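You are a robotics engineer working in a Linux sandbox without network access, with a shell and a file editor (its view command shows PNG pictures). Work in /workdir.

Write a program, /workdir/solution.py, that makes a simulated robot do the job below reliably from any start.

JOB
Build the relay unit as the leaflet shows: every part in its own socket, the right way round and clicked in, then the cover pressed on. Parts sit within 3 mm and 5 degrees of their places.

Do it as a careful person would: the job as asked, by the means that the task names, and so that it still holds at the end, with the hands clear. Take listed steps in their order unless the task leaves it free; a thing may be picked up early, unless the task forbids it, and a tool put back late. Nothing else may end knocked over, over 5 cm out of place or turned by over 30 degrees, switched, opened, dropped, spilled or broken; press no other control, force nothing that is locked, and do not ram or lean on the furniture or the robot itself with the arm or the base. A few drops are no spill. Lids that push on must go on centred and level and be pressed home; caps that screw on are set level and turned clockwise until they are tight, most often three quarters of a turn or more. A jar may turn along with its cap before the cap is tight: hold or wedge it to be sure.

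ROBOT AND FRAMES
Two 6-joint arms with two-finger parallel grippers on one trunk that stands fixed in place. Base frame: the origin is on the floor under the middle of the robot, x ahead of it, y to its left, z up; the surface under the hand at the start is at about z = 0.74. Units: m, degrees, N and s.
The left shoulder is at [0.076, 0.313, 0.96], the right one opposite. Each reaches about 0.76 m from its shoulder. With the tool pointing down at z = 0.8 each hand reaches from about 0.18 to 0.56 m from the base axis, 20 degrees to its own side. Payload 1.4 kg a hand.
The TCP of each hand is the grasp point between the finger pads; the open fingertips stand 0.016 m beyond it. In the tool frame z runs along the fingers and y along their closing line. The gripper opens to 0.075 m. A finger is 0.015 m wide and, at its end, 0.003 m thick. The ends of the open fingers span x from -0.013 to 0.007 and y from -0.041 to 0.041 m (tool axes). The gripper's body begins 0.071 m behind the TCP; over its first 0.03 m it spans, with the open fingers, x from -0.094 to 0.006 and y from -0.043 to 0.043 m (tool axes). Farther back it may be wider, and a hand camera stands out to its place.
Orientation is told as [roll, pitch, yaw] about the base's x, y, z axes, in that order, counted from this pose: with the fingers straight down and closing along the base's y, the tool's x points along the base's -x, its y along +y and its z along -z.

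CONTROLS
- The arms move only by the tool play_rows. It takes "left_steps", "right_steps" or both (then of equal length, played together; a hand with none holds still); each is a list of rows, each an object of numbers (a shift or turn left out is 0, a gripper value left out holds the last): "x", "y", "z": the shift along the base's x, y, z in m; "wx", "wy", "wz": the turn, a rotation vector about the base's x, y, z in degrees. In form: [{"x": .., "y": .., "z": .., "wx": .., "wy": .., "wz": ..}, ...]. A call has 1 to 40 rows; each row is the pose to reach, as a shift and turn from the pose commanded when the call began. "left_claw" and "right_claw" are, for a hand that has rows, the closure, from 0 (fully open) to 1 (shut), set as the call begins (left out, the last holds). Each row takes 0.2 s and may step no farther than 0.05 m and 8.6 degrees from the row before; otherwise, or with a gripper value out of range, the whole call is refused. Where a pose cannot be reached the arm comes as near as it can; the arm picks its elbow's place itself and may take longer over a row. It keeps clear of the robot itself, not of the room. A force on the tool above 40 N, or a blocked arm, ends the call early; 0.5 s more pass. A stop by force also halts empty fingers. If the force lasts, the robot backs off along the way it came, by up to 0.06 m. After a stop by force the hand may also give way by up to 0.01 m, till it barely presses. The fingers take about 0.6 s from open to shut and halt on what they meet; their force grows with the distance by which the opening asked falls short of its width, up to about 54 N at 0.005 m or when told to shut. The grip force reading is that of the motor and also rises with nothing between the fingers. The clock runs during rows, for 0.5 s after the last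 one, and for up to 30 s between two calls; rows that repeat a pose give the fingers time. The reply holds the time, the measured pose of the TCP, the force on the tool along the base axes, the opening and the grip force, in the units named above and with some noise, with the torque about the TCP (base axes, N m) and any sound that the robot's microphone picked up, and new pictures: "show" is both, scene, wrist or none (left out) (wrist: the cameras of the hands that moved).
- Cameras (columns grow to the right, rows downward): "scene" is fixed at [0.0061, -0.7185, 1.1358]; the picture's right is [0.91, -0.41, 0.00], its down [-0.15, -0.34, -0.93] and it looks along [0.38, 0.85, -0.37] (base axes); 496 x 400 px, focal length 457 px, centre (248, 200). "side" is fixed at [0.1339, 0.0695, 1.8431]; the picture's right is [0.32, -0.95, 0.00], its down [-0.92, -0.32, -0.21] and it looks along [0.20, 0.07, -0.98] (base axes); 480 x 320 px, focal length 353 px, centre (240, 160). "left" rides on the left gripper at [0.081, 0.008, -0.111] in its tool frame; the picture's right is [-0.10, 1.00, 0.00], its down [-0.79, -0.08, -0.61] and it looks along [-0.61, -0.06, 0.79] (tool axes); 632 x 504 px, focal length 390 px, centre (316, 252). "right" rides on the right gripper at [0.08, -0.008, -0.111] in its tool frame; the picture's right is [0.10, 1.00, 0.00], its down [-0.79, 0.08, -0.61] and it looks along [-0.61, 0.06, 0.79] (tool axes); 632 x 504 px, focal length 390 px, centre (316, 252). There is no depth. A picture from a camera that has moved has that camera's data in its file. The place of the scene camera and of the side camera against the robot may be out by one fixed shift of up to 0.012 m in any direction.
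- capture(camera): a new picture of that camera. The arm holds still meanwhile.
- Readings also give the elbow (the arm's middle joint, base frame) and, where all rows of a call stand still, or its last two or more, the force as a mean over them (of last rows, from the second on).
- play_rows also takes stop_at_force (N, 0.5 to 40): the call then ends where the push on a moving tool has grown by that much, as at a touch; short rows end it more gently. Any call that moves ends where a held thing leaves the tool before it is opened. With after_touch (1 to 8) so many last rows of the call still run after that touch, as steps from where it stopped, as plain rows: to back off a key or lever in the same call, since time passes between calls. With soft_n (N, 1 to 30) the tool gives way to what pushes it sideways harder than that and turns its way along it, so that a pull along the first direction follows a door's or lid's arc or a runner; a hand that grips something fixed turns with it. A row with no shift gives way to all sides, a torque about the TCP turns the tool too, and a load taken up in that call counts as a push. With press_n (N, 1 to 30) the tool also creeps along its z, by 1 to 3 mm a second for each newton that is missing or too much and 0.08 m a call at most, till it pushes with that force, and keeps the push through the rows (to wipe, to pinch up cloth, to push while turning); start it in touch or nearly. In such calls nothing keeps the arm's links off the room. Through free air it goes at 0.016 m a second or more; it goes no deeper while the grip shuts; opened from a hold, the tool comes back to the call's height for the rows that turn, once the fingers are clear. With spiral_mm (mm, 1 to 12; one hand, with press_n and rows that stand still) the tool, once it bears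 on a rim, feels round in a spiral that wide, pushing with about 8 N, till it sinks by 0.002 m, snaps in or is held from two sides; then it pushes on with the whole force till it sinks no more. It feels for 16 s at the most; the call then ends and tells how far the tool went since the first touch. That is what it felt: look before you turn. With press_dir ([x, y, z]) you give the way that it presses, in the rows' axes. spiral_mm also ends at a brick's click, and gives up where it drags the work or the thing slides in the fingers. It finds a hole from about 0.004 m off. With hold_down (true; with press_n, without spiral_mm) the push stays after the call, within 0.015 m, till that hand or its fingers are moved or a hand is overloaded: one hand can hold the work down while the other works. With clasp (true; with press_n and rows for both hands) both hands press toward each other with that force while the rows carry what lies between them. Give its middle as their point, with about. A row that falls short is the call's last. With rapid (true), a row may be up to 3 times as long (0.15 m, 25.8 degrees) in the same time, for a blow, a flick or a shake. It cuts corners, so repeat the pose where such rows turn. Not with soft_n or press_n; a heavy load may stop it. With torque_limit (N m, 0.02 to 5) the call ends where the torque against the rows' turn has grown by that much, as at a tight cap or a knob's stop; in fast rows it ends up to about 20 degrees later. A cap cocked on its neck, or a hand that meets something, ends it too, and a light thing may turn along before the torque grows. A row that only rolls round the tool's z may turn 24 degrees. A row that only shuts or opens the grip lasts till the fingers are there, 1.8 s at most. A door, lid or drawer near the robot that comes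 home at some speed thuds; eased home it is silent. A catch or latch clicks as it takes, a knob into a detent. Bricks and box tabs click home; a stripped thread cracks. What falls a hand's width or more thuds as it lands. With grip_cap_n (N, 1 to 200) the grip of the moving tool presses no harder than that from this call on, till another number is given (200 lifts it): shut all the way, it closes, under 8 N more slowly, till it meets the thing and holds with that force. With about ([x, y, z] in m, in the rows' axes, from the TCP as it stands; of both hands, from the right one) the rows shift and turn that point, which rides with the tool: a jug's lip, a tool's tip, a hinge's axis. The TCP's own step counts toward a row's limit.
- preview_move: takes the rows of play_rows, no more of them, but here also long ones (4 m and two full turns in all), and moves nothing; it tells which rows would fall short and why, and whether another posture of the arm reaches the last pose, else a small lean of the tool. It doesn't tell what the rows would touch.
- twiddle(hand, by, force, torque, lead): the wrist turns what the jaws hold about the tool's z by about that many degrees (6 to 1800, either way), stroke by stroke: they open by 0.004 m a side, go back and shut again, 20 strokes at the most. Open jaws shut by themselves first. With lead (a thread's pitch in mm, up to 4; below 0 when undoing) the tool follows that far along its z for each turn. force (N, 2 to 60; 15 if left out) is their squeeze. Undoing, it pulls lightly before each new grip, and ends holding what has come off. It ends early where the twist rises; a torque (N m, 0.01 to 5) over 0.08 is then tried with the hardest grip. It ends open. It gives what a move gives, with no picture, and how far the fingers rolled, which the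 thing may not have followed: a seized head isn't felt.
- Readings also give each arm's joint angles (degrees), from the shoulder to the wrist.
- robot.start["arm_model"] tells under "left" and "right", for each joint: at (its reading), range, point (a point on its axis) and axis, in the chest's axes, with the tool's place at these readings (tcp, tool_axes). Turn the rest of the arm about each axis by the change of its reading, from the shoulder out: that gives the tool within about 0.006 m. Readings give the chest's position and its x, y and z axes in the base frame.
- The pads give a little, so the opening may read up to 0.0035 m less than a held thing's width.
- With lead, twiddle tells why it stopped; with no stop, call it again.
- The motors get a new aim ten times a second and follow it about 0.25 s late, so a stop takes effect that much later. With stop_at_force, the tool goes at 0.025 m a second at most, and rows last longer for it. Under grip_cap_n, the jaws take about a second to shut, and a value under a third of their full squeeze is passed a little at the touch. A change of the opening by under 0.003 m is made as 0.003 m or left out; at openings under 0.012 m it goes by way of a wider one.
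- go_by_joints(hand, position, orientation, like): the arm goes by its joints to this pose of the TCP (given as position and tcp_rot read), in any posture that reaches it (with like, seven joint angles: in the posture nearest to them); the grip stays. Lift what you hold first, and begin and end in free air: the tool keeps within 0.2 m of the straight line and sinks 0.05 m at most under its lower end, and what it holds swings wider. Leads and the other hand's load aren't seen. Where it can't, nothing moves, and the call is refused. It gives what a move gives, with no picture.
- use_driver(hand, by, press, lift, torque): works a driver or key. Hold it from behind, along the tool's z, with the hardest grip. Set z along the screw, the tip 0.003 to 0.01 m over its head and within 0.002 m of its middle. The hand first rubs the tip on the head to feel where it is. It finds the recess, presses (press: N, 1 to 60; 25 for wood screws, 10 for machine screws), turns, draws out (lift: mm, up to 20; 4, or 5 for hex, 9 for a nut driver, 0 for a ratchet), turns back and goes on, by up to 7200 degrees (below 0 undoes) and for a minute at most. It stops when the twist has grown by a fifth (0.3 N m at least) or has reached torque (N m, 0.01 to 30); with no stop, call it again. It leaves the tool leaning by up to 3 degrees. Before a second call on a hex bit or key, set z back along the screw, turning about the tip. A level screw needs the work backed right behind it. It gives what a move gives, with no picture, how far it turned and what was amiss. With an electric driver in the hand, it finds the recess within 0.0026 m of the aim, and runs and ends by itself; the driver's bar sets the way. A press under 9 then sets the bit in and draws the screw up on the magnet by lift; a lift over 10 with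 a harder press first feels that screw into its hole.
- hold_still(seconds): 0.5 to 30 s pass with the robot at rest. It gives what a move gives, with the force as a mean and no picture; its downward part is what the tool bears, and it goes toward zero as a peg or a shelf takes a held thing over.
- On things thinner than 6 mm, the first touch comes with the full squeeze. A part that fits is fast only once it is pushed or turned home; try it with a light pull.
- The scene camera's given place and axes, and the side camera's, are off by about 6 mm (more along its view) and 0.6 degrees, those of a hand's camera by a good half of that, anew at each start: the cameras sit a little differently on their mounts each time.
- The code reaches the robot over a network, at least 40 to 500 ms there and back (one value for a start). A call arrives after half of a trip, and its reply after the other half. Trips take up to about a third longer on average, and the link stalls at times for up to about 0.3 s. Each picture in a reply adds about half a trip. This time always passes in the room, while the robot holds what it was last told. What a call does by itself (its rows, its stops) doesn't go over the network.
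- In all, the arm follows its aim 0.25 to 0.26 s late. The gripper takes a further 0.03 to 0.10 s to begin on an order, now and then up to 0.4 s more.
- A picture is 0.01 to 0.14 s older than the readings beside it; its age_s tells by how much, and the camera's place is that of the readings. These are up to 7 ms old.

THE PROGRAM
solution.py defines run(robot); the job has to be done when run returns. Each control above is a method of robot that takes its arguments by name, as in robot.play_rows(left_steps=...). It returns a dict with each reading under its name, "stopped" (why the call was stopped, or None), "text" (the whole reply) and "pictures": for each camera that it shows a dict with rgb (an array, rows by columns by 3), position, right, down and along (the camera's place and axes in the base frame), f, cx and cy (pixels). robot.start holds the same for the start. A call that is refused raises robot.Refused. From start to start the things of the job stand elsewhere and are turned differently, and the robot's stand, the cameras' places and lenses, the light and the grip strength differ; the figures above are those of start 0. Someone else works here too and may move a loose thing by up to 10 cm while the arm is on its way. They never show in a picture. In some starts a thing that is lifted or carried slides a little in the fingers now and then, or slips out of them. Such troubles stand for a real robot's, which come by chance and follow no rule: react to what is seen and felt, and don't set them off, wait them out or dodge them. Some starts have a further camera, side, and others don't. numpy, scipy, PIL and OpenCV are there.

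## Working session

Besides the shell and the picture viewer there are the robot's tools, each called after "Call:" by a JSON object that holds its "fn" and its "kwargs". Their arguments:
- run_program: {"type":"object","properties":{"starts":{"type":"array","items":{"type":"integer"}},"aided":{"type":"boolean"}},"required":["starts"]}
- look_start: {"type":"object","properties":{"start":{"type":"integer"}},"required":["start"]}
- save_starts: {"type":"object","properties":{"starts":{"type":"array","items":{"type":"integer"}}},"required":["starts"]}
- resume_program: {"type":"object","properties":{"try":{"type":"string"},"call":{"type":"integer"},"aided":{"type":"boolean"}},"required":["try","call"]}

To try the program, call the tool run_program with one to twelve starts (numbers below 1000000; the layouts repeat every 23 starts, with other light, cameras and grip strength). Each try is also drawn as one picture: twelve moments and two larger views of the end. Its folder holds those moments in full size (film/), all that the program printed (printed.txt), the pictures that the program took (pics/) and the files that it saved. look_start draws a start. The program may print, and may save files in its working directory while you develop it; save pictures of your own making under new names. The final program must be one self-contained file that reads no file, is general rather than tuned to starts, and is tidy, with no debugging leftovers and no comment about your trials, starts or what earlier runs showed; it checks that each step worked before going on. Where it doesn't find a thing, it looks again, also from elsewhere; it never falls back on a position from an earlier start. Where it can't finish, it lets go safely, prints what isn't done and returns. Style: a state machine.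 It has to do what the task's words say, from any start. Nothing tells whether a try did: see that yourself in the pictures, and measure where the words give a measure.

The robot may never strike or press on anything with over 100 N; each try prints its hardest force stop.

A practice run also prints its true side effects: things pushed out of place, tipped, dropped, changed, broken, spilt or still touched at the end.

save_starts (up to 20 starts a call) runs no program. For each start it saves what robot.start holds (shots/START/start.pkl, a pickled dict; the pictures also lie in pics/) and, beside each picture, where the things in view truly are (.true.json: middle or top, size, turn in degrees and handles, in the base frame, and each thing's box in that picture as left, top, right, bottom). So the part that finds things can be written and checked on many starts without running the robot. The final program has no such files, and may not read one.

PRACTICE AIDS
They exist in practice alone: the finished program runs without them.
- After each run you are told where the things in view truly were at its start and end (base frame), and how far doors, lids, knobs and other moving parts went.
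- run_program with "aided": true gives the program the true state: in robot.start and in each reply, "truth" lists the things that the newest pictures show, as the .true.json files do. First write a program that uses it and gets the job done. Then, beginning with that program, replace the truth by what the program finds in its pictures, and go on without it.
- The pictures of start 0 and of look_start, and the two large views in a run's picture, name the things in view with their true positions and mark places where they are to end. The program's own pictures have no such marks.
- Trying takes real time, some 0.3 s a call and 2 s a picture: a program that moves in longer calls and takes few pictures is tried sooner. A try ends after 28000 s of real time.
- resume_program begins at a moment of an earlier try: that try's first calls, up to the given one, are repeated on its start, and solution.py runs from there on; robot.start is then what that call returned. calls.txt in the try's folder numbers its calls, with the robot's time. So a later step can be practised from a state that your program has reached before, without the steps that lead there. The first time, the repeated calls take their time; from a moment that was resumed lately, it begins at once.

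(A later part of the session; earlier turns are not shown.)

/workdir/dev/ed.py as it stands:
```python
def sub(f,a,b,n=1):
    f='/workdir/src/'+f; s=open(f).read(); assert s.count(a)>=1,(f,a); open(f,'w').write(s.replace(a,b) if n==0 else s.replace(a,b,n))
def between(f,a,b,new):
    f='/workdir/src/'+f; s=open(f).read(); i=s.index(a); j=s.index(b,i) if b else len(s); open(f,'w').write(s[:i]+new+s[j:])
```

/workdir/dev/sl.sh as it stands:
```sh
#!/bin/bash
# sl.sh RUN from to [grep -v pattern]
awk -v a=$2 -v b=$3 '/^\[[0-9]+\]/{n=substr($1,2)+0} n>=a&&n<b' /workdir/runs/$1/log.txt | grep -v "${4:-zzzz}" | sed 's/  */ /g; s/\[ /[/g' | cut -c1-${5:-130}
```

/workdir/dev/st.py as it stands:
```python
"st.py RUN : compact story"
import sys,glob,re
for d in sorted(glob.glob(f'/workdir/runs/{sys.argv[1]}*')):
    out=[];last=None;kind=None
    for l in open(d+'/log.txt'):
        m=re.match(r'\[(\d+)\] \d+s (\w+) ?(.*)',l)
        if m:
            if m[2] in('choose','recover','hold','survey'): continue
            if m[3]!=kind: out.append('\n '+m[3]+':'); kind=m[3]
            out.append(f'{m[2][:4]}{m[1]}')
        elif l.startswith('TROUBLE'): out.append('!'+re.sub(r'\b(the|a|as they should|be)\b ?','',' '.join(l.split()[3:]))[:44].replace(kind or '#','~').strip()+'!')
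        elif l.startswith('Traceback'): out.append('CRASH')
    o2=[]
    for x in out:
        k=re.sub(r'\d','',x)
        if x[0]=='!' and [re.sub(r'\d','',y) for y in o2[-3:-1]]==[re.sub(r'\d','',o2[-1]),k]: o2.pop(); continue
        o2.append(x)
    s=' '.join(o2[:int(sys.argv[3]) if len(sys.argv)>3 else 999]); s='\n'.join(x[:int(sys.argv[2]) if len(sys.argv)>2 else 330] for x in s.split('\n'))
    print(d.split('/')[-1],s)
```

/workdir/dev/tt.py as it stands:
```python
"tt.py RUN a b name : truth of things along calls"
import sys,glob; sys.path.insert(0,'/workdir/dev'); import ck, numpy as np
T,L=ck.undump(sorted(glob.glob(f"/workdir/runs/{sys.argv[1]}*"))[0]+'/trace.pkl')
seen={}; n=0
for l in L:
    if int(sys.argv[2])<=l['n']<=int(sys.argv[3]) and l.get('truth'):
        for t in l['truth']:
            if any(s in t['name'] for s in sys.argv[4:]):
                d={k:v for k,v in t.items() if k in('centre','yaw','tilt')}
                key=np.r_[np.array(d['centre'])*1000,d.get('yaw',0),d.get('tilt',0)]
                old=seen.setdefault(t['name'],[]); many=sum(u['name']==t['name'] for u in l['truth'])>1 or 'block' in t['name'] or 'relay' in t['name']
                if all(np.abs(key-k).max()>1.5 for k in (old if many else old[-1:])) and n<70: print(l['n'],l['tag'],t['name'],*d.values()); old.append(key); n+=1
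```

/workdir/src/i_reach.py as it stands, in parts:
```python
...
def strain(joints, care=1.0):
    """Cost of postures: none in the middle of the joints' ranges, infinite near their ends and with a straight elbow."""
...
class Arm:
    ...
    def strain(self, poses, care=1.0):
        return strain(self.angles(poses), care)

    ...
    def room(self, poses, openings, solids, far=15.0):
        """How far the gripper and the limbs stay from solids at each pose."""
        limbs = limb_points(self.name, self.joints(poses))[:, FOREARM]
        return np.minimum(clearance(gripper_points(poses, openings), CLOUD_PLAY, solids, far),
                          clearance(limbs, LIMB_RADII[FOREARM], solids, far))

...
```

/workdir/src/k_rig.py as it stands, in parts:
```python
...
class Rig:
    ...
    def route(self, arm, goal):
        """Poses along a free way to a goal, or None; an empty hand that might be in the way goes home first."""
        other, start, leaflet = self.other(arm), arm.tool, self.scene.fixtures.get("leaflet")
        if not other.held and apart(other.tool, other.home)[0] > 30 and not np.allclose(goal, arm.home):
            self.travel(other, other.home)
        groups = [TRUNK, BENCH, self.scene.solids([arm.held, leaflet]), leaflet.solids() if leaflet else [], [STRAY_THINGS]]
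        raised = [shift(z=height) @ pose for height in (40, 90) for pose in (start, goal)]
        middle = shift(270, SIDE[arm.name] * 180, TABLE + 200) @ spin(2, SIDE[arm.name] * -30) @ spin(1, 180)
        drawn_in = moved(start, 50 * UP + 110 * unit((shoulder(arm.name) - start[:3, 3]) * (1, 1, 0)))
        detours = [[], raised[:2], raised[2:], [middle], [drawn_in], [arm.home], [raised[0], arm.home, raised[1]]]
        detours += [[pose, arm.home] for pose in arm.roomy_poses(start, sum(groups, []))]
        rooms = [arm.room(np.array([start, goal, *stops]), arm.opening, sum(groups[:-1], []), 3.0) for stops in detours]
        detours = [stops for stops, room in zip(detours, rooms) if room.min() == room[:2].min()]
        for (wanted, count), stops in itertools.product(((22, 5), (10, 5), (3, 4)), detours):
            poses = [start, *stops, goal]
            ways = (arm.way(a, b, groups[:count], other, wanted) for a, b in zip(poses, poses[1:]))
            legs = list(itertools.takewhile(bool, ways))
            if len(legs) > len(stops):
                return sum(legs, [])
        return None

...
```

```bash
cd /workdir/dev; cat > /tmp/e.py <<'E'
from ed import *
sub('k_rig.py','''        detours = [stops for stops, room in zip(detours, rooms) if room.min() == room[:2].min()]
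''','''        detours = [stops for stops, room in zip(detours, rooms)
                   if room.min() == room[:2].min() and all(np.isfinite(arm.strain(stop, 0.5)) for stop in stops)]
''')
E
PYTHONPATH=. python /tmp/e.py; cd ..; python dev/st.py 046_start209 400; python dev/st.py 044_start225 400 | grep -i "blue fuse"; python dev/st.py 044_start226 400 | grep -i "blue fuse\|block"; dev/sl.sh 044_start225 480 510 'close in|held|meet' 170 | head -50;  dev/sl.sh 044_start226 585 615 'close in|held|meet' 170 | head -50; cat src/j_plan.py
```

```text
046_start209 
 heat sink: sear949 !no ~ is in sight! sear1030 insp1065 pick1067 inse1078 push1088 rele1091 
 radio module: insp1094 pick1096 inse1105 push1119 rele1122 
 cover: insp1125 pick1128 inse1142 push1154 rele1159 
 : fini1162
 blue fuse: insp489 pick493 drag493 !there is no way to take ~! insp495 pick499 put_516 sear520 insp526 pick531 hand540 inse571 push582 rele585 
 blue fuse: insp559 pick561 drag561 insp571 insp573 pick580 drag580 insp591 sear593 insp595 pick597 drag597 !there is no way to take ~! insp599 pick601 drag601 !there is no way to take ~! insp603 pick605 drag605 !there is no way to take ~! insp607 pick614 drag614 insp624 insp627 pick634 drag634 insp645 pick649 hand658 inse677 push683 rele686 
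 terminal block: insp738 pick743 hand752 inse771 push781 rele784 insp787 pick792 hand803 inse822 push832 rele835 insp838 pick843 drag843 insp853 insp855 pick859 hand872 inse894 push904 rele907 insp910 insp912 pick917 !fingers did not close on ~! insp936 pick940 !fingers did not close on ~! insp955 pick959 put_974 sear978 insp993 pick995 hand1007 inse1026 push1040 rele1043 
[483] 530s push yellow fuse
 held 0.86 [-0. -0. 0.1 -0. 0. 0. ]
 thing unit 0.75 [-0.3 -1.3 -1.5 -0.3 -0. 0.1]
 leant [-0.6 0.1 0.4 0.1 -0. 180. ] [2.1 -0.2 10.1]
 pushed 17 [-1.2 -1.9 16.2] 1
[486] 532s release yellow fuse
[489] 534s choose blue fuse
[489] 534s inspect blue fuse
 first 128.77 0.84 [0. 1. -0.] [636.3 -340.7 742.2]
 review 461.89 0.87 [0. 1. -0.]
[493] 539s pick blue fuse
[493] 540s drag blue fuse
TROUBLE 493 drag there is no way to take the blue fuse
[493] 541s recover blue fuse
[495] 542s choose blue fuse
[495] 542s inspect blue fuse
 first 119.31 0.82 [-0. 1. -0.] [635.8 -340.3 742.2]
 review 469.69 0.86 [-0. 1. -0.]
[499] 547s pick blue fuse
 plan right move 14.06 tilt 30.00 grasp 2.66 18.90 0.00
 thing blue fuse 0.83 [-0.4 -1. 2.1 1.9 -0.2 -0.1]
 thing blue fuse 0.79 [1. -0.8 -0.5 1.4 0.9 -1.8]
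 close in 14 [-0.7 0.8 -1.4] 1.37 0.95
 thing blue fuse 0.78 [1. -0.4 -0. 1.2 -0.5 -1.9]
 close in 14 [0.9 0.7 1.7] 1.43 0.26
 thing blue fuse 0.77 [1.5 -1. -0.5 1.3 0.5 -1.5]
 close in 14 [-1. 0.9 -1.9] 1.76 0.46
 thing blue fuse 0.78 [1.3 -0.7 -1. 1.1 0.1 -2. ]
 close in 14 [0.8 1.1 3.2] 1.75 0.57
 thing blue fuse 0.78 [1.5 -1. -0.7 1.8 -0.1 -0.6]
 close in 14 [-0.3 0.8 -1.4] 1.14 0.14
 down [1.4 0.3 -1.9] 2.50
 gripped 17.80 of 18.90 off [-0.1 0.8 2.2 0. -0.1 0. ]
[591] 743s choose blue fuse
[591] 743s inspect blue fuse
[593] 745s choose blue fuse
[593] 745s search blue fuse
[595] 752s choose blue fuse
[595] 752s inspect blue fuse
 first 263.28 0.87 [0. 1. -0.] [660. 26.2 737.9]
[597] 756s pick blue fuse
[597] 757s drag blue fuse
TROUBLE 597 drag there is no way to take the blue fuse
[597] 757s recover blue fuse
[599] 758s choose blue fuse
[599] 759s inspect blue fuse
 first 239.43 0.88 [0. 1. -0.] [660. 26.2 737.9]
[601] 762s pick blue fuse
[601] 764s drag blue fuse
TROUBLE 601 drag there is no way to take the blue fuse
[601] 765s recover blue fuse
[603] 767s choose blue fuse
[603] 767s inspect blue fuse
 first 210.01 0.88 [0. 1. -0.] [659.4 25.2 738.4]
[605] 769s pick blue fuse
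[605] 769s drag blue fuse
TROUBLE 605 drag there is no way to take the blue fuse
[605] 770s recover blue fuse
[607] 771s choose blue fuse
[607] 771s inspect blue fuse
 first 176.71 0.86 [-0. 1. -0.] [660.6 25.4 737.8]
 review 325.97 0.79 [-0. 1. 0.]
 review 656.59 0.89 [-0. 1. -0.]
[614] 783s pick blue fuse
[614] 784s drag blue fuse
 drag right tilt 48.00 [-28.5 106.3 0. ] [5.2 -19.4 3.3] [24.8 71. 54.1 4.8 22.6 -83.5]
 thing blue fuse 0.85 [1.4 -1.3 -1.4 0.8 -0.1 -0.1]
 dragged [4.6 2.3 -0.5] [-20.1 95.2 -5.3]
from i_reach import *

# ----------------------------------------------------------------------------- choosing grasps

LEAST_OPENING = 12.5


class Grasps:
    """Ways to hold a thing: the tool's pose in its frame, the number of the grip, its width, touch and cost."""

    def __init__(self, kind, pose, grip):
        self.kind, self.pose, self.grip = kind, pose, grip
        self.width, self.touch, self.cost = np.zeros(len(grip)), np.zeros((len(grip), 3)), np.zeros(len(grip))
        for number, (axis, solid) in enumerate(kind.grips):
            own, size = grip == number, solid.high - solid.low
            counts = np.where(np.arange(3) == axis, 1, np.clip(np.round(size), 3, 40)).astype(int)
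            face = solid.low + size * (np.argwhere(np.ones(counts)) + 0.5) / counts
            x, _, z = np.moveaxis(carry_all(inverses(pose[own]), face), -1, 0)
            pad = np.clip(np.min([15.8 - z, 7.5 - x, (x + 17.3 - 0.89 * z) * 0.76, z + 12], 0) / 1.5, 0, 1) + 1e-9
            area = pad.mean(1) * size.prod() / size[axis]
            self.width[own], self.touch[own] = size[axis], pad @ face / pad.sum(1, keepdims=True)
            self.cost[own] = (35 if kind.small else 150) / area

    def __getitem__(self, index):
        some = copy.copy(self)
        for name in ("pose", "grip", "width", "touch", "cost"):
            setattr(some, name, getattr(self, name)[index])
        return some

    def opened(self, by):
        return np.clip(self.width + by, LEAST_OPENING, OPEN)


@functools.lru_cache(maxsize=None)
def grasps_of(kind):
    poses, grips = [], []
    for number, (axis, solid) in enumerate(kind.grips):
        size, first, second = solid.high - solid.low, (axis + 1) % 3, (axis + 2) % 3
        counts = np.where(np.arange(3) == axis, 1, np.clip(np.round(size / 3.2), 2, 8) + 1).astype(int)
        tips = np.array(list(itertools.product(*(np.linspace(low, high, count) if count > 1 else [(low + high) / 2]
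                                                 for low, high, count in zip(solid.low, solid.high, counts)))))
        for angle, flip in itertools.product(range(0, 360, 15), (0, 180)):
            rot = (spin(axis, angle) @ frame(np.eye(3)[:, [second, axis, first]]) @ spin(2, flip))[:3, :3]
            poses += [frame(rot, tip - rot @ TIP) for tip in tips]
            grips += [number] * len(tips)
    grasps = Grasps(kind, np.array(poses), np.array(grips))
    grasps = grasps[grasps.cost < 1.8]
    skin = np.concatenate([solid.skin(3 if kind.small else 8) for solid in kind.solids])
    room = [gripper_distance(carry_all(inverses(some.pose), skin), some.width + 2.2).min(1)
            for some in (grasps[i:i + 200] for i in range(0, len(grasps.cost), 200))]
    return grasps[np.concatenate(room) > 1.0]


def way_out(poses):
    """The direction in which the tool leaves a thing on the bench: between upward and backward."""
    return unit(UP - poses[..., :3, 2])


def pair_room(giver, takers, least):
    """How far two grippers stay from each other while one takes a thing over, if that is more than least."""
    local = inverse(giver.pose) @ takers.pose
    room = np.where(local[:, 2, 2] < 0.65, 8.0, 0.0)
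    for theirs, own, gap in ((0, 9, 0), (0, 0, 0), (8, 0, 0), (0, 9, 12), (8, 0, -12), (0, 9, 30), (8, 0, -30)):
        left = np.nonzero(room >= least)[0]
        poses = shift(z=max(-gap, 0)) @ local[left] @ shift(z=-max(gap, 0))
        widths = takers[left].opened(own) if own else takers.width[left]
        width = giver.opened(theirs) if theirs else giver.width
        gaps = gripper_distance(gripper_points(poses, widths), width) - CLOUD_PLAY
        if gap == 0:
            gaps = np.minimum(gaps, gripper_distance(gripper_points(inverses(poses), width), widths) - CLOUD_PLAY)
        room[left] = np.minimum(room[left], gaps.min(1, initial=8.0))
    return room


class Plan:
    """An arm's grasp of a thing, the state that follows, the pose to bring the thing to, and the other arm's grasp."""

    def __init__(self, cost=np.inf, arm=None, grasp=None, state=None, pose=None, taker=None):
        self.cost, self.arm, self.grasp, self.state, self.pose, self.taker = cost, arm, grasp, state, pose, taker


class Planner:
    """Finds the cheapest way to get one thing into its seat.

    It shuns the step's failures, and each time the thing was laid down makes the next dearer; with less care it takes
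    narrower margins.
    """

    HAND_OVER, SET_DOWN, DETOUR = 1.5, 2.5, 9.0
    MEETING_TURNS = np.array([spin(2, yaw) @ spin(0, roll) @ spin(1, pitch) for yaw in range(-45, 46, 15)
                              for roll in range(-45, 46, 15) for pitch in range(0, 360, 15)])

    def __init__(self, scene, arms, thing, seat, step, care):
        self.scene, self.arms, self.kind, self.seat = scene, arms, thing.kind, seat
        self.failures, self.toll, self.care = step.failures, 6 * step.detours, care
        self.solids = FURNITURE + scene.solids([thing])
        self.grasps = grasps_of(self.kind)
        self.known = {}

    def remember(self, key, make):
            self.known[key] = make()

    def shunned(self, arm, poses):
        return sum(3 * np.exp(-(np.linalg.norm(poses[:, :3, 3] - pose[:3, 3], axis=1) / 60) ** 2
                              - np.square(poses[:, :3, :3] - pose[:3, :3]).sum((1, 2)) / 0.3)
                   for name, pose in self.failures if name == arm.name)

    def posture(self, arm, poses, backs):
        """Cost of the arm's posture and of its camera's view, at poses and on the way there."""
        eye = unit(poses[:, :3, :3] @ (inverse(arm.mount)[:3, 3] - TIP))
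        costs = np.maximum(arm.strain(poses, self.care), arm.strain(moved(poses, backs), self.care) / 2)
        costs += 14 * np.maximum(0.65 - eye[:, 2], 0) ** 2 + self.shunned(arm, poses)
        return np.where(poses[:, 2, 2] < -0.5, costs + 2.5 * (1 + poses[:, 2, 2]), np.inf)

    def pick_costs(self, arm, pose, grasps, lying=None):
        """Cost of taking the thing from a pose, or of setting it down there, by each grasp, and how far to open.

        If it is lying otherwise, the closing fingers have to turn it into that pose.
        """
        poses, spans = pose @ grasps.pose, grasps.width
        if lying is not None:
            spans = 2 * np.abs(carry_all(inverses(poses) @ lying, self.kind.skin)[..., 1]).max(1)
        costs, openings = self.posture(arm, poses, 30 * way_out(poses)) + grasps.cost, np.zeros(len(poses))
        solids = self.solids + [solid.at(pose if lying is None else lying) for solid in self.kind.solids]
        good = np.nonzero(np.isfinite(costs))[0]
        costs[good] += tight(arm.room(moved(poses[good], 2.2 * UP), grasps.width[good], self.solids, 6.0), 1.2) / 2
        good = np.nonzero(np.isfinite(costs))[0]
        extra = np.full(len(good), np.inf)
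        for by in (14, 9, 6):
            some = np.nonzero(extra > (4 / by) ** 2)[0]
            places, opened = poses[good[some]], np.clip(spans[good[some]] + by, LEAST_OPENING, OPEN)
            rooms = [arm.room(moved(places, 2.2 * UP + gap * way_out(places)), opened, solids, 6.0) for gap in (0, 14)]
            cost = tight(np.minimum(*rooms), 1.2) / 2 + (4 / by) ** 2
            better = cost < extra[some]
            extra[some[better]], openings[good[some[better]]] = cost[better], opened[better]
        costs[good] += extra
        return costs, openings

    def place_costs(self, arm, grasps):
        """Cost of putting the thing into its seat by each grasp, and the seat's twin that has this cost."""
        table = []
        for twin in self.kind.twins:
            poses = self.seat @ twin @ grasps.pose
            lever = np.linalg.norm(grasps.touch[:, :2], axis=1) / (0.4 * self.kind.radius)
            costs = self.posture(arm, poses, (self.kind.depth + 22) * UP) + grasps.cost + lever ** 2
            costs += np.maximum(arm.softness(poses) - 4.2, 0) ** 2
            for openings, lift in ((grasps.width, 0), (grasps.opened(6), 0), (grasps.opened(6), 14)):
                good = np.nonzero(np.isfinite(costs))[0]
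                room = arm.room(moved(poses[good], lift * UP), openings[good], self.solids, 8.0)
                costs[good] += tight(room, 1.2, self.care) / 2
            table.append(costs)
        return np.min(table, 0), np.argmin(table, 0)

    def meeting(self, arm, giver, taker):
        """Cost and pose of the thing at which the other arm can take it over."""
        other = self.arms[OTHER[arm.name]]
        across = unit(SIDE[arm.name] * (taker.pose[:3, 2] - giver.pose[:3, 2]))
        square = unit(np.cross(across, giver.pose[:3, 0] + 0.3 * giver.pose[:3, 1]))
        turns = self.MEETING_TURNS @ frame([square, across, np.cross(square, across)]) @ shift(*-self.kind.shape.middle)
        poses = np.concatenate([shift(x, y, TABLE + z) @ turns for x, y, z in (
            (330, 0, 80), (330, 0, 130), (330, 0, 190), (400, 0, 130), (340, 70, 130), (340, -70, 130))])
        costs = (poses[:, 2, 3] - TABLE) / 400
        for hand, grasp, back in ((arm, giver, 0), (other, taker, 0), (arm, giver, 50), (other, taker, 60)):
            good = np.nonzero(np.isfinite(costs))[0]
            costs[good] += hand.strain(poses[good] @ grasp.pose @ shift(z=-back)) / 2
        good = np.argsort(costs)[:min(250, np.isfinite(costs).sum())]
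        if len(good) == 0:
            return np.inf, None
        own, theirs = poses[good] @ giver.pose, poses[good] @ taker.pose
        room = np.min([arm.room(own, giver.opened(8), self.solids, 40), other.room(theirs, taker.opened(9), self.solids, 40),
                       clearance(carry_all(poses[good], self.kind.skin), 0.0, self.solids, 40),
                       limb_room(arm, own, other, theirs)], 0)
        costs = costs[good] + tight(room, 14) / 2
        return costs.min(), poses[good[costs.argmin()]]

    def takers(self, arm):
        """Grasps by which an arm can insert the thing, and their costs."""
        def make():
            costs = self.place_costs(arm, self.grasps)[0]
            chosen = varied(self.grasps, costs, 300, 3.0)
            return self.grasps[chosen], costs[chosen]

        return self.remember(arm.name, make)

    def hand_over(self, arm, grasp):
        """The cheapest hand-overs from a grasp, as (cost without the meeting, taker) pairs; the cameras' rays should cross."""
        def make():
            other = self.arms[OTHER[arm.name]]
            takers, costs = self.takers(other)
            own, theirs = (unit((poses @ inverse(hand.mount))[..., :3, 3] - self.kind.shape.middle)
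                           for hand, poses in ((arm, grasp.pose), (other, takers.pose)))
            room = pair_room(grasp, takers, 1.3 * self.care)
            costs = costs + self.HAND_OVER + 1.5 * tight(room, 1.3, self.care) + 2 * (theirs @ own) ** 4
            return [(costs[k], takers[k]) for k in varied(takers, costs, 5, 1e3)]

        return self.remember((arm.name, np.round(grasp.pose, 2).tobytes()), make)

    def onward(self, starts, best):
        """The cheapest plan that inserts or hands over, for (arm, grasps, costs so far) triples, if it beats best."""
        pairs = []
        for arm, grasps, costs in starts:
            ends, twins = self.place_costs(arm, grasps)
            i = np.argmin(costs + ends)
            if costs[i] + ends[i] < best.cost:
                best = Plan(costs[i] + ends[i], arm, grasps[i], "insert", self.seat @ self.kind.twins[twins[i]])
        for arm, grasps, costs in starts:
            least = self.takers(self.arms[OTHER[arm.name]])[1].min(initial=np.inf) + self.HAND_OVER
            for i in varied(grasps, costs, 120, 3.0):
                if costs[i] + least < min([best.cost] + [pair.cost + 1 for pair in pairs]):
                    pairs += [Plan(costs[i] + cost, arm, grasps[i], "hand over", None, taker)
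                              for cost, taker in self.hand_over(arm, grasps[i])]
        for plan in sorted(pairs, key=lambda pair: pair.cost)[:60]:
            if plan.cost + 0.3 < best.cost:
                key = (plan.arm.name, np.round(np.r_[plan.grasp.pose[:3, :3], plan.taker.pose[:3, :3]] * 9).astype(int).tobytes())
                cost, _ = self.remember(key, lambda: self.meeting(plan.arm, plan.grasp, plan.taker))
                plan.cost += cost
                best = min(best, plan, key=lambda one: one.cost)
        return best

    def picks(self, pose, lying=None):
        """For each arm that can take the thing from a pose: the arm, its grasps and their costs."""
        def make():
            some = self.grasps[(pose @ self.grasps.pose)[:, 2, 2] < -0.5]
            tips = gripper_points(pose @ some.pose, some.width)[:, CLOUD[:, 2] > 12, 2].min(1)
            rise = np.maximum(carry(pose, self.kind.skin)[:, 2].min() - tips, 0)
            upward = pose[2, :3] - (some.pose[:, :3, 1] @ pose[2, :3])[:, None] * some.pose[:, :3, 1]
            some = Grasps(self.kind, moved(some.pose, rise[:, None] * upward), some.grip)
            return some[some.cost < 5]

        grasps, starts = self.remember(np.round(pose[2, :3] + 2, 4).tobytes(), make), []
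        for arm in self.arms.values():
            costs = self.pick_costs(arm, pose, grasps, lying)[0]
            good = np.isfinite(costs)
            if good.any():
                starts.append((arm, grasps[good], costs[good]))
        return starts

    def least_cost(self):
        return min(self.takers(arm)[1].min(initial=np.inf) for arm in self.arms.values())

    def detour_cost(self):
        """What it costs to put a part aside and begin anew with it."""
        return self.least_cost() + self.DETOUR + self.toll if self.kind.small else np.inf

    def rough_pick(self, pose):
        """The cheapest pick that only serves to move the thing; the fingers may turn it, into the plan's pose."""
        best, level = Plan(), levelled(self.kind, pose, range(6))
        for degrees in (0, 10, -10, 20, -20, 30, -30):
            square = turned(self.kind, level, spin(2, degrees)[:3, :3])
            for arm, grasps, costs in self.picks(square, pose):
                axes = np.array([axis for axis, _ in self.kind.grips])[grasps.grip]
                slope = np.degrees(np.arcsin(np.abs(pose[2, axes])))
                costs = costs + (degrees / 12) ** 2 + (slope / 12) ** 2 + self.detour_cost()
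                best = min(best, Plan(costs.min(), arm, grasps[costs.argmin()], "move", square), key=lambda plan: plan.cost)
        return best

    def ways_to_go(self, places, obstacles):
        """Cost of dragging a part on from some places, round the obstacles, until it lies within easy reach."""
        x, y = np.mgrid[200:880:10, -650:651:10]
        lines = np.stack([x, y, 0 * x], -1).reshape(-1, 1, 3) + (places[0, 2] + np.array([[0], [15], [30]])) * UP
        room = clearance(lines, 0.7 * self.kind.radius, obstacles, 16.0).reshape(x.shape)
        reach = np.hypot(x - shoulder("left")[0], np.abs(y) - shoulder("left")[1])
        costs = (np.maximum(reach - 470, 0) + np.maximum(310 - x, 0) + 16 - room) / 8
        tolls, steps = 3 * (room < 0) + np.maximum(reach - 620, 0) / 200, np.hypot(*np.mgrid[-1:2, -1:2]) / 3
        for _ in range(50):
            costs = np.minimum(costs, ndimage.grey_erosion(costs, structure=-steps) + tolls)
        return ndimage.map_coordinates(costs, ((places[:, :2] - (x.min(), y.min())) / 10).T, order=1, mode="nearest")

    def pulls(self, pose):
        """Shifts along the bench that bring a part nearer and into the open, the best first."""
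        points, middle = carry(pose, self.kind.skin), carry(pose, self.kind.shape.middle)
        pulls = np.array([spin(2, angle)[:3, 0] * mm for angle in range(0, 360, 15) for mm in (24, 40, 60, 85, 110)])
        swept = points + UP * (1.5 + max(0, TABLE - points[:, 2].min()))
        obstacles, shares = self.solids[len(FURNITURE):], np.linspace(0.1, 1, 10)
        free = np.min([clearance(swept + share * pulls[:, None], 0.0, obstacles, 5.0) for share in shares], 0) > 0
        tall = [solid for solid in obstacles if solid.high[2] > middle[2]]
        room = np.min([clearance(swept + pulls[:, None], 0.0, tall, 16.0),
                       [self.scene.on_mat(point) - 10 for point in middle + pulls]], 0)
        costs = self.ways_to_go(middle + pulls, tall) + (16 - room) / 16 + np.linalg.norm(pulls, axis=1) / 150
        return sorted(zip(costs[free], pulls[free]), key=lambda pair: pair[0])

    def drag(self, pose):
        """The cheapest way to rake a part elsewhere with the shut fingers, as (arm, tool's pose, pull), or None.

        The fingertips go down behind the part, or else on its far edge, or else on its top.
        """
        points, middle = carry(pose, self.kind.skin), carry(pose, self.kind.shape.middle)
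        own, line = [solid.at(pose) for solid in self.kind.solids], middle + np.arange(25, 0, -0.25)[:, None] * UP
        top, low = line[np.argmax(clearance(line[:, None], 0.0, own, 1.0) < 0.5), 2], points[:, 2].min()
        grid = np.array(list(itertools.product(range(-40, 41, 10), [*range(-24, 40, 8), *range(40, 60, 2)], range(-110, 111, 10))))
        best, pulls = (np.inf, None), self.pulls(pose)[:30]
        for arm in self.arms.values():
            x, y, _ = middle - shoulder(arm.name)
            turns = spins(2, math.degrees(math.atan2(y, x)) + grid[:, 0]) @ spins(1, 180 - grid[:, 1]) @ spins(2, grid[:, 2])
            turns = moved(turns, -np.c_[(turns[:, :3, :3] @ TIP)[:, :2], gripper_points(turns, 0)[:, CLOUD[:, 2] > 12, 2].min(1)])
            poses = moved(turns, np.r_[middle[:2], top])
            good = np.nonzero(np.isfinite(arm.strain(poses, 0.3)))[0]
            good = good[arm.room(poses[good], 0, self.solids, 8.0) > 1.5]
            turns, slants = turns[good[::len(good) // 400 + 1]], np.abs(grid[good[::len(good) // 400 + 1], 1])
            for base, pull in pulls:
                extent = ((middle - points) @ unit(pull)).max()
                for extra, back, height in ((0, extent + 7, low + 3), (0.5, extent + 2, max(top - 3, low + 3)), (1.5, 0, top)):
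                    if base + extra > best[0]:
                        break
                    poses = moved(turns, np.r_[(middle - back * unit(pull))[:2], height])
                    stations = [poses, moved(poses, pull / 2), moved(poses, pull), moved(poses, 12 * UP)]
                    costs = np.max([arm.strain(places, 0.3) for places in stations], 0) / 3 + slants / 60
                    costs += base + extra + self.shunned(arm, poses)
                    good = np.nonzero(costs < best[0])[0]
                    rooms = [arm.room(places[good], 0, self.solids, 8.0) for places in stations]
                    rooms += [arm.room(moved(places[good], (low + 1 - height) * UP), 0, self.solids[len(FURNITURE):], 8.0)
                              for places in stations[1:3]]
                    costs = costs[good] + tight(np.min(rooms, 0), 1.5) / 2
                    if costs.min(initial=np.inf) < best[0]:
                        best = (costs.min(), (arm, poses[good[costs.argmin()]], pull))
        return best[1]

    def free_spots(self):
        """Places on the mat, within easy reach of both arms or of one, that have room round them."""
        points = np.array([(x, y, TABLE + 4) for x in range(280, 461, 15) for y in range(-330, 331, 15)
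                           if self.scene.on_mat((x, y)) > 25 + self.kind.radius / 2], float)
        room = clearance(points[:, None], self.kind.radius, self.solids[len(FURNITURE):], 45.0)
        spots = []
        for x, y in ((310, 0), (350, 130), (350, -130)):
            costs = tight(room, 6) + (45 - room) / 25 + (np.hypot(points[:, 0] - x, points[:, 1] - y) / 110) ** 2
            if np.isfinite(costs).any() and all(np.linalg.norm(points[costs.argmin()] - spot) > 50 for spot in spots):
                spots.append(points[costs.argmin()])
        return spots

    def resting_places(self):
        """Poses to set the thing down in: the board askew on the housing's rim, anything else on the mat."""
        if self.kind is BOARD:
            return [self.seat @ shift(z=8.1) @ spin(2, side * yaw) for yaw in (45, 70, 90, 110, 135) for side in (-1, 1)]
        poses = []
        for spot, stand, yaw in itertools.product(self.free_spots(), self.kind.stands, range(0, 360, 30)):
            pose = spin(2, yaw) @ RESTING[stand] @ shift(*-self.kind.shape.middle)
            poses.append(shift(spot[0], spot[1], TABLE - carry(pose, self.kind.shape.points)[:, 2].min()) @ pose)
        return poses

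    def set_downs(self, starts, best):
        """The cheapest plan that sets the thing down to be taken anew, if it beats best."""
        options = []
        for pose in self.resting_places():
            for arm, grasps, costs in starts:
                chosen = varied(grasps, np.where((pose @ grasps.pose)[:, 2, 2] < -0.5, costs, np.inf), 25)
                if len(chosen):
                    totals = costs[chosen] + self.pick_costs(arm, pose, grasps[chosen])[0] / 2 + self.SET_DOWN + self.toll
                    options.append(Plan(totals.min(), arm, grasps[chosen[totals.argmin()]], "set down", pose))
        least = self.least_cost() + 0.5
        for plan in sorted(options, key=lambda option: option.cost)[:60]:
            if plan.cost + least < best.cost:
                rest = self.onward(self.picks(plan.pose), Plan(best.cost - plan.cost))
                if rest.arm:
                    plan.cost += rest.cost
                    best = plan
        return best

    def plan(self, starts):
        best = self.set_downs(starts, self.onward(starts, Plan()))
        if best.state == "hand over":
            best.pose = self.meeting(best.arm, best.grasp, best.taker)[1]
        return best


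def varied(grasps, costs, count, cell=6.0):
    """Numbers of the cheapest grasps, the best first, of which no two have the same turn and nearly the same place."""
    order = np.argsort(costs)[:np.isfinite(costs).sum()]
    keys = np.c_[np.round(grasps.pose[order, :3, 1:3].reshape(-1, 6) * 9), np.round(grasps.touch[order] / cell)]
    return order[np.sort(np.unique(keys, axis=0, return_index=True)[1])[:count]]
```

```bash
cd /workdir; dev/sl.sh 044_start226 559 650 'close in|held|meet' 170 | grep -v "^\[.*choose\|recover"; python dev/tt.py 044_start226 559 650 "blue fuse"
```

```text
[559] 706s inspect blue fuse
 first 205.17 0.84 [0. 1. -0.] [659. 13.7 742. ]
[561] 710s pick blue fuse
[561] 710s drag blue fuse
 drag left tilt 40.00 [-28.5 106.3 0. ] [4.4 -16.4 1.4] [-24.6 68.1 53.7 3.6 5.1 -99.7]
 thing blue fuse 0.81 [-1.7 -1.6 0.2 0.2 -0.3 0.6]
 dragged [-5.2 0.8 2. ] [-41.1 100.9 -3.7]
[571] 717s inspect blue fuse
[573] 720s inspect blue fuse
 first 109.50 0.80 [-0. 1. 0.] [664.4 25.8 738. ]
 review 275.16 0.77 [-0. 1. 0.]
 review 565.01 0.89 [-0. 1. 0.]
[580] 733s pick blue fuse
[580] 734s drag blue fuse
 drag left tilt 48.00 [-28.5 106.3 0. ] [5.3 -19.6 3.3] [-26.2 67.2 57.9 -5.8 -14.3 69.9]
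 thing blue fuse 0.66 [2.8 -1.8 -5.7 -1.1 0.7 -0.1]
 dragged [-0.9 1. 0.8] [-40. 101.2 -2.6]
[591] 743s inspect blue fuse
[593] 745s search blue fuse
[595] 752s inspect blue fuse
 first 263.28 0.87 [0. 1. -0.] [660. 26.2 737.9]
[597] 756s pick blue fuse
[597] 757s drag blue fuse
TROUBLE 597 drag there is no way to take the blue fuse
[599] 759s inspect blue fuse
 first 239.43 0.88 [0. 1. -0.] [660. 26.2 737.9]
[601] 762s pick blue fuse
[601] 764s drag blue fuse
TROUBLE 601 drag there is no way to take the blue fuse
[603] 767s inspect blue fuse
 first 210.01 0.88 [0. 1. -0.] [659.4 25.2 738.4]
[605] 769s pick blue fuse
[605] 769s drag blue fuse
TROUBLE 605 drag there is no way to take the blue fuse
[607] 771s inspect blue fuse
 first 176.71 0.86 [-0. 1. -0.] [660.6 25.4 737.8]
 review 325.97 0.79 [-0. 1. 0.]
 review 656.59 0.89 [-0. 1. -0.]
[614] 783s pick blue fuse
[614] 784s drag blue fuse
 drag right tilt 48.00 [-28.5 106.3 0. ] [5.2 -19.4 3.3] [24.8 71. 54.1 4.8 22.6 -83.5]
 thing blue fuse 0.85 [1.4 -1.3 -1.4 0.8 -0.1 -0.1]
 dragged [4.6 2.3 -0.5] [-20.1 95.2 -5.3]
[624] 791s inspect blue fuse
[627] 795s inspect blue fuse
 first 170.67 0.85 [0. 1. -0.] [666.7 55.6 737.8]
 review 170.55 0.79 [-0. 1. 0.]
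 review 460.03 0.86 [-0. 1. -0.]
[634] 805s pick blue fuse
[634] 805s drag blue fuse
 drag left tilt 40.00 [-55. 95.3 0. ] [8.9 -15.4 3.6] [-24.7 71.7 34.6 13.2 -5.5 43. ]
 thing blue fuse 0.71 [2.2 -3.1 -4.1 -2.6 -0.3 -0.4]
 dragged [-3.5 1.1 1.6] [-52.7 95.3 3.1]
[645] 813s inspect blue fuse
 first 198.45 0.83 [0. 1. 0.] [615. 150.9 742. ]
 review 419.50 0.85 [0. 1. -0.]
[649] 819s pick blue fuse
 plan left hand over 11.21 tilt 30.00 grasp 1.93 18.80 0.00
 thing blue fuse 0.75 [1.5 -1.4 -1.3 -0.8 -0.4 -0.9]
 thing blue fuse 0.81 [-1.5 -1. 2.3 -0.3 0. -0.3]
 close in 14 [-0.2 -0.8 -0.8] 0.67 0.24
 down [1.1 1.3 -1.1] 2.50
 gripped 17.30 of 18.80 off [1.2 1.5 0.6 -0. -0.2 0.3]
559 release blue fuse [0.669, 0.013, 0.742] 123.0 90
568 drag blue fuse [0.67, 0.025, 0.742] 62.0 90
588 drag blue fuse [0.666, 0.025, 0.742] 49.0 90
621 drag blue fuse [0.673, 0.057, 0.742] 39.0 90
642 drag blue fuse [0.624, 0.145, 0.742] 26.0 90
643 drag blue fuse [0.621, 0.15, 0.742] 25.0 90
```

```bash
cd /workdir; dev/sl.sh 044_start226 908 996 'close in|meet' 170 | grep -v "^\[.*choose\|recover"; python dev/tt.py 044_start226 908 996 "terminal block" | tail -30
```

```text
[910] 1095s inspect terminal block
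[912] 1097s inspect terminal block
 first 187.24 0.85 [-0. 1. 0.] [699.7 -317.3 746.7]
 review 657.00 0.86 [-0. 1. 0.]
[917] 1103s pick terminal block
 plan right move 19.00 tilt 45.00 grasp 0.99 18.70 20.00
 thing terminal block 0.85 [3. -2. 0.1 -0.8 -0.2 0.6]
 thing terminal block 0.87 [-5. -1.1 0.3 -1.3 1.1 0.1]
 close in 14 [1.5 3.2 0.7] 3.56 1.04
 thing terminal block 0.85 [-2.4 -1. -0.8 -1. -0.7 0.7]
 close in 14 [-1.3 1.3 -2.1] 2.05 0.62
 thing terminal block 0.85 [-2.7 -0.8 -0.8 -1.2 0.4 0.2]
 close in 14 [2.1 0.1 2. ] 2.65 0.55
 thing terminal block 0.85 [-2.1 -1.4 0.1 -1.5 -0.2 0.8]
 close in 14 [-1.9 -0.6 -0. ] 1.89 0.30
 thing terminal block 0.85 [-0.4 -1.2 -2.3 -1.5 -0.6 1.3]
 close in 14 [0.1 -1.5 1.1] 1.28 0.61
 down [-1.3 0.5 0.9] 0.00
 down [0.7 0.5 -0.7] 0.00
 gripped 11.20 of 18.70 off [-0.1 0. 1.1 0.1 0. -0.1]
TROUBLE 933 pick the fingers did not close on the terminal block as they should
[936] 1113s inspect terminal block
 first 178.70 0.87 [0. 1. 0.] [705. -316.6 746.8]
 review 545.53 0.84 [-0. 1. -0.]
[940] 1120s pick terminal block
 plan right move 19.59 tilt 45.00 grasp 0.74 18.70 20.00
 thing terminal block 0.83 [0.8 -2.7 -0.1 -1.3 0.4 0.2]
 thing terminal block 0.84 [-4.3 -1. -0.5 -1.5 0.5 0.6]
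 close in 14 [0.4 1.9 -0.5] 1.75 0.54
 thing terminal block 0.85 [-3.6 -1.3 -0. -1. -0.3 -0.2]
 close in 14 [-1. 1.2 -0.5] 1.60 0.30
 thing terminal block 0.85 [-3. -0.6 -0.2 -1. -0.2 0.1]
 close in 14 [1.9 1.2 -0.8] 1.79 0.39
 thing terminal block 0.86 [-1.6 -1. -0.9 -1.4 -0.3 1.2]
 close in 14 [0.2 -0.1 0.7] 0.48 0.59
 down [1.1 0.1 -0.3] 0.00
 gripped 0.00 of 18.70 off [-0.5 -0.4 1. 0.1 -0. 0. ]
TROUBLE 953 pick the fingers did not close on the terminal block as they should
[955] 1128s inspect terminal block
 first 156.69 0.88 [-0. 1. 0.] [720.2 -312.3 746.9]
 review 565.67 0.88 [-0. 1. 0.]
[959] 1133s pick terminal block
 plan right move 18.06 tilt 45.00 grasp 0.74 18.70 10.00
 thing terminal block 0.82 [2.2 -1.7 -1.8 -0.4 0.5 0.4]
 thing terminal block 0.80 [-1.4 -0.8 1.4 -0.8 1.5 1.4]
 close in 14 [-1.1 2.2 -0. ] 2.51 1.57
 thing terminal block 0.80 [-2.6 -0.9 1.1 -0.3 -0.1 1. ]
 close in 14 [1.2 0.8 0.6] 1.53 0.37
 thing terminal block 0.80 [-2.3 0.3 1.5 -0.9 0.8 2. ]
 close in 14 [0.5 0.9 -1.2] 0.79 0.55
 down [-1.5 -0.9 0. ] 0.00
 down [1.3 0.1 -1.1] 0.00
 gripped 17.70 of 18.70 off [-0.8 0.5 -0.3 -0.1 0.1 -0.1]
[973] 1142s hold terminal block
 held 0.82 [2.4 -0.1 -1.8 -0.1 -0.5 0.2]
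 plan right set down 9.69 0.67
[974] 1144s put_aside terminal block
[978] 1148s search terminal block
[993] 1171s inspect terminal block
 first 294.02 0.82 [-0. 1. 0.] [304.5 -3.3 747.1]
[995] 1176s pick terminal block
 plan right hand over 4.96 tilt 0.00 grasp 0.69 15.70 0.00
 thing terminal block 0.82 [-2.5 1.8 -2. 0.1 -0.4 0.1]
 thing terminal block 0.81 [0.1 2.1 1.2 -0.5 0.4 -0.2]
 close in 14 [-0.7 -2.3 -2.4] 2.37 0.58
 thing terminal block 0.79 [0.2 1.8 0.8 -0.3 -0. -0.3]
 close in 14 [-0. -1.1 -0.8] 1.07 0.19
 down [-0.4 -0.1 0.4] 0.00
 gripped 15.00 of 15.70 off [0.3 -0.3 -0.4 0.2 -0.1 0.2]
908 release terminal block [0.44, 0.092, 0.775] -90.0 0
908 release terminal block [0.705, -0.319, 0.747] -122.0 90
908 release terminal block [0.44, 0.009, 0.775] -91.0 2
908 release terminal block [0.44, 0.123, 0.775] -91.0 0
909 release terminal block [0.44, 0.01, 0.775] -91.0 0
933 pick terminal block [0.709, -0.32, 0.747] -134.0 90
953 pick terminal block [0.723, -0.314, 0.747] -176.0 90
972 pick terminal block [0.724, -0.314, 0.747] -163.0 90
973 pick terminal block [0.709, -0.313, 0.766] -163.0 90
975 put_aside terminal block [0.316, 0.003, 0.798] -129.0 90
976 put_aside terminal block [0.316, 0.003, 0.75] -129.0 90
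977 put_aside terminal block [0.311, -0.003, 0.747] -129.0 90
```

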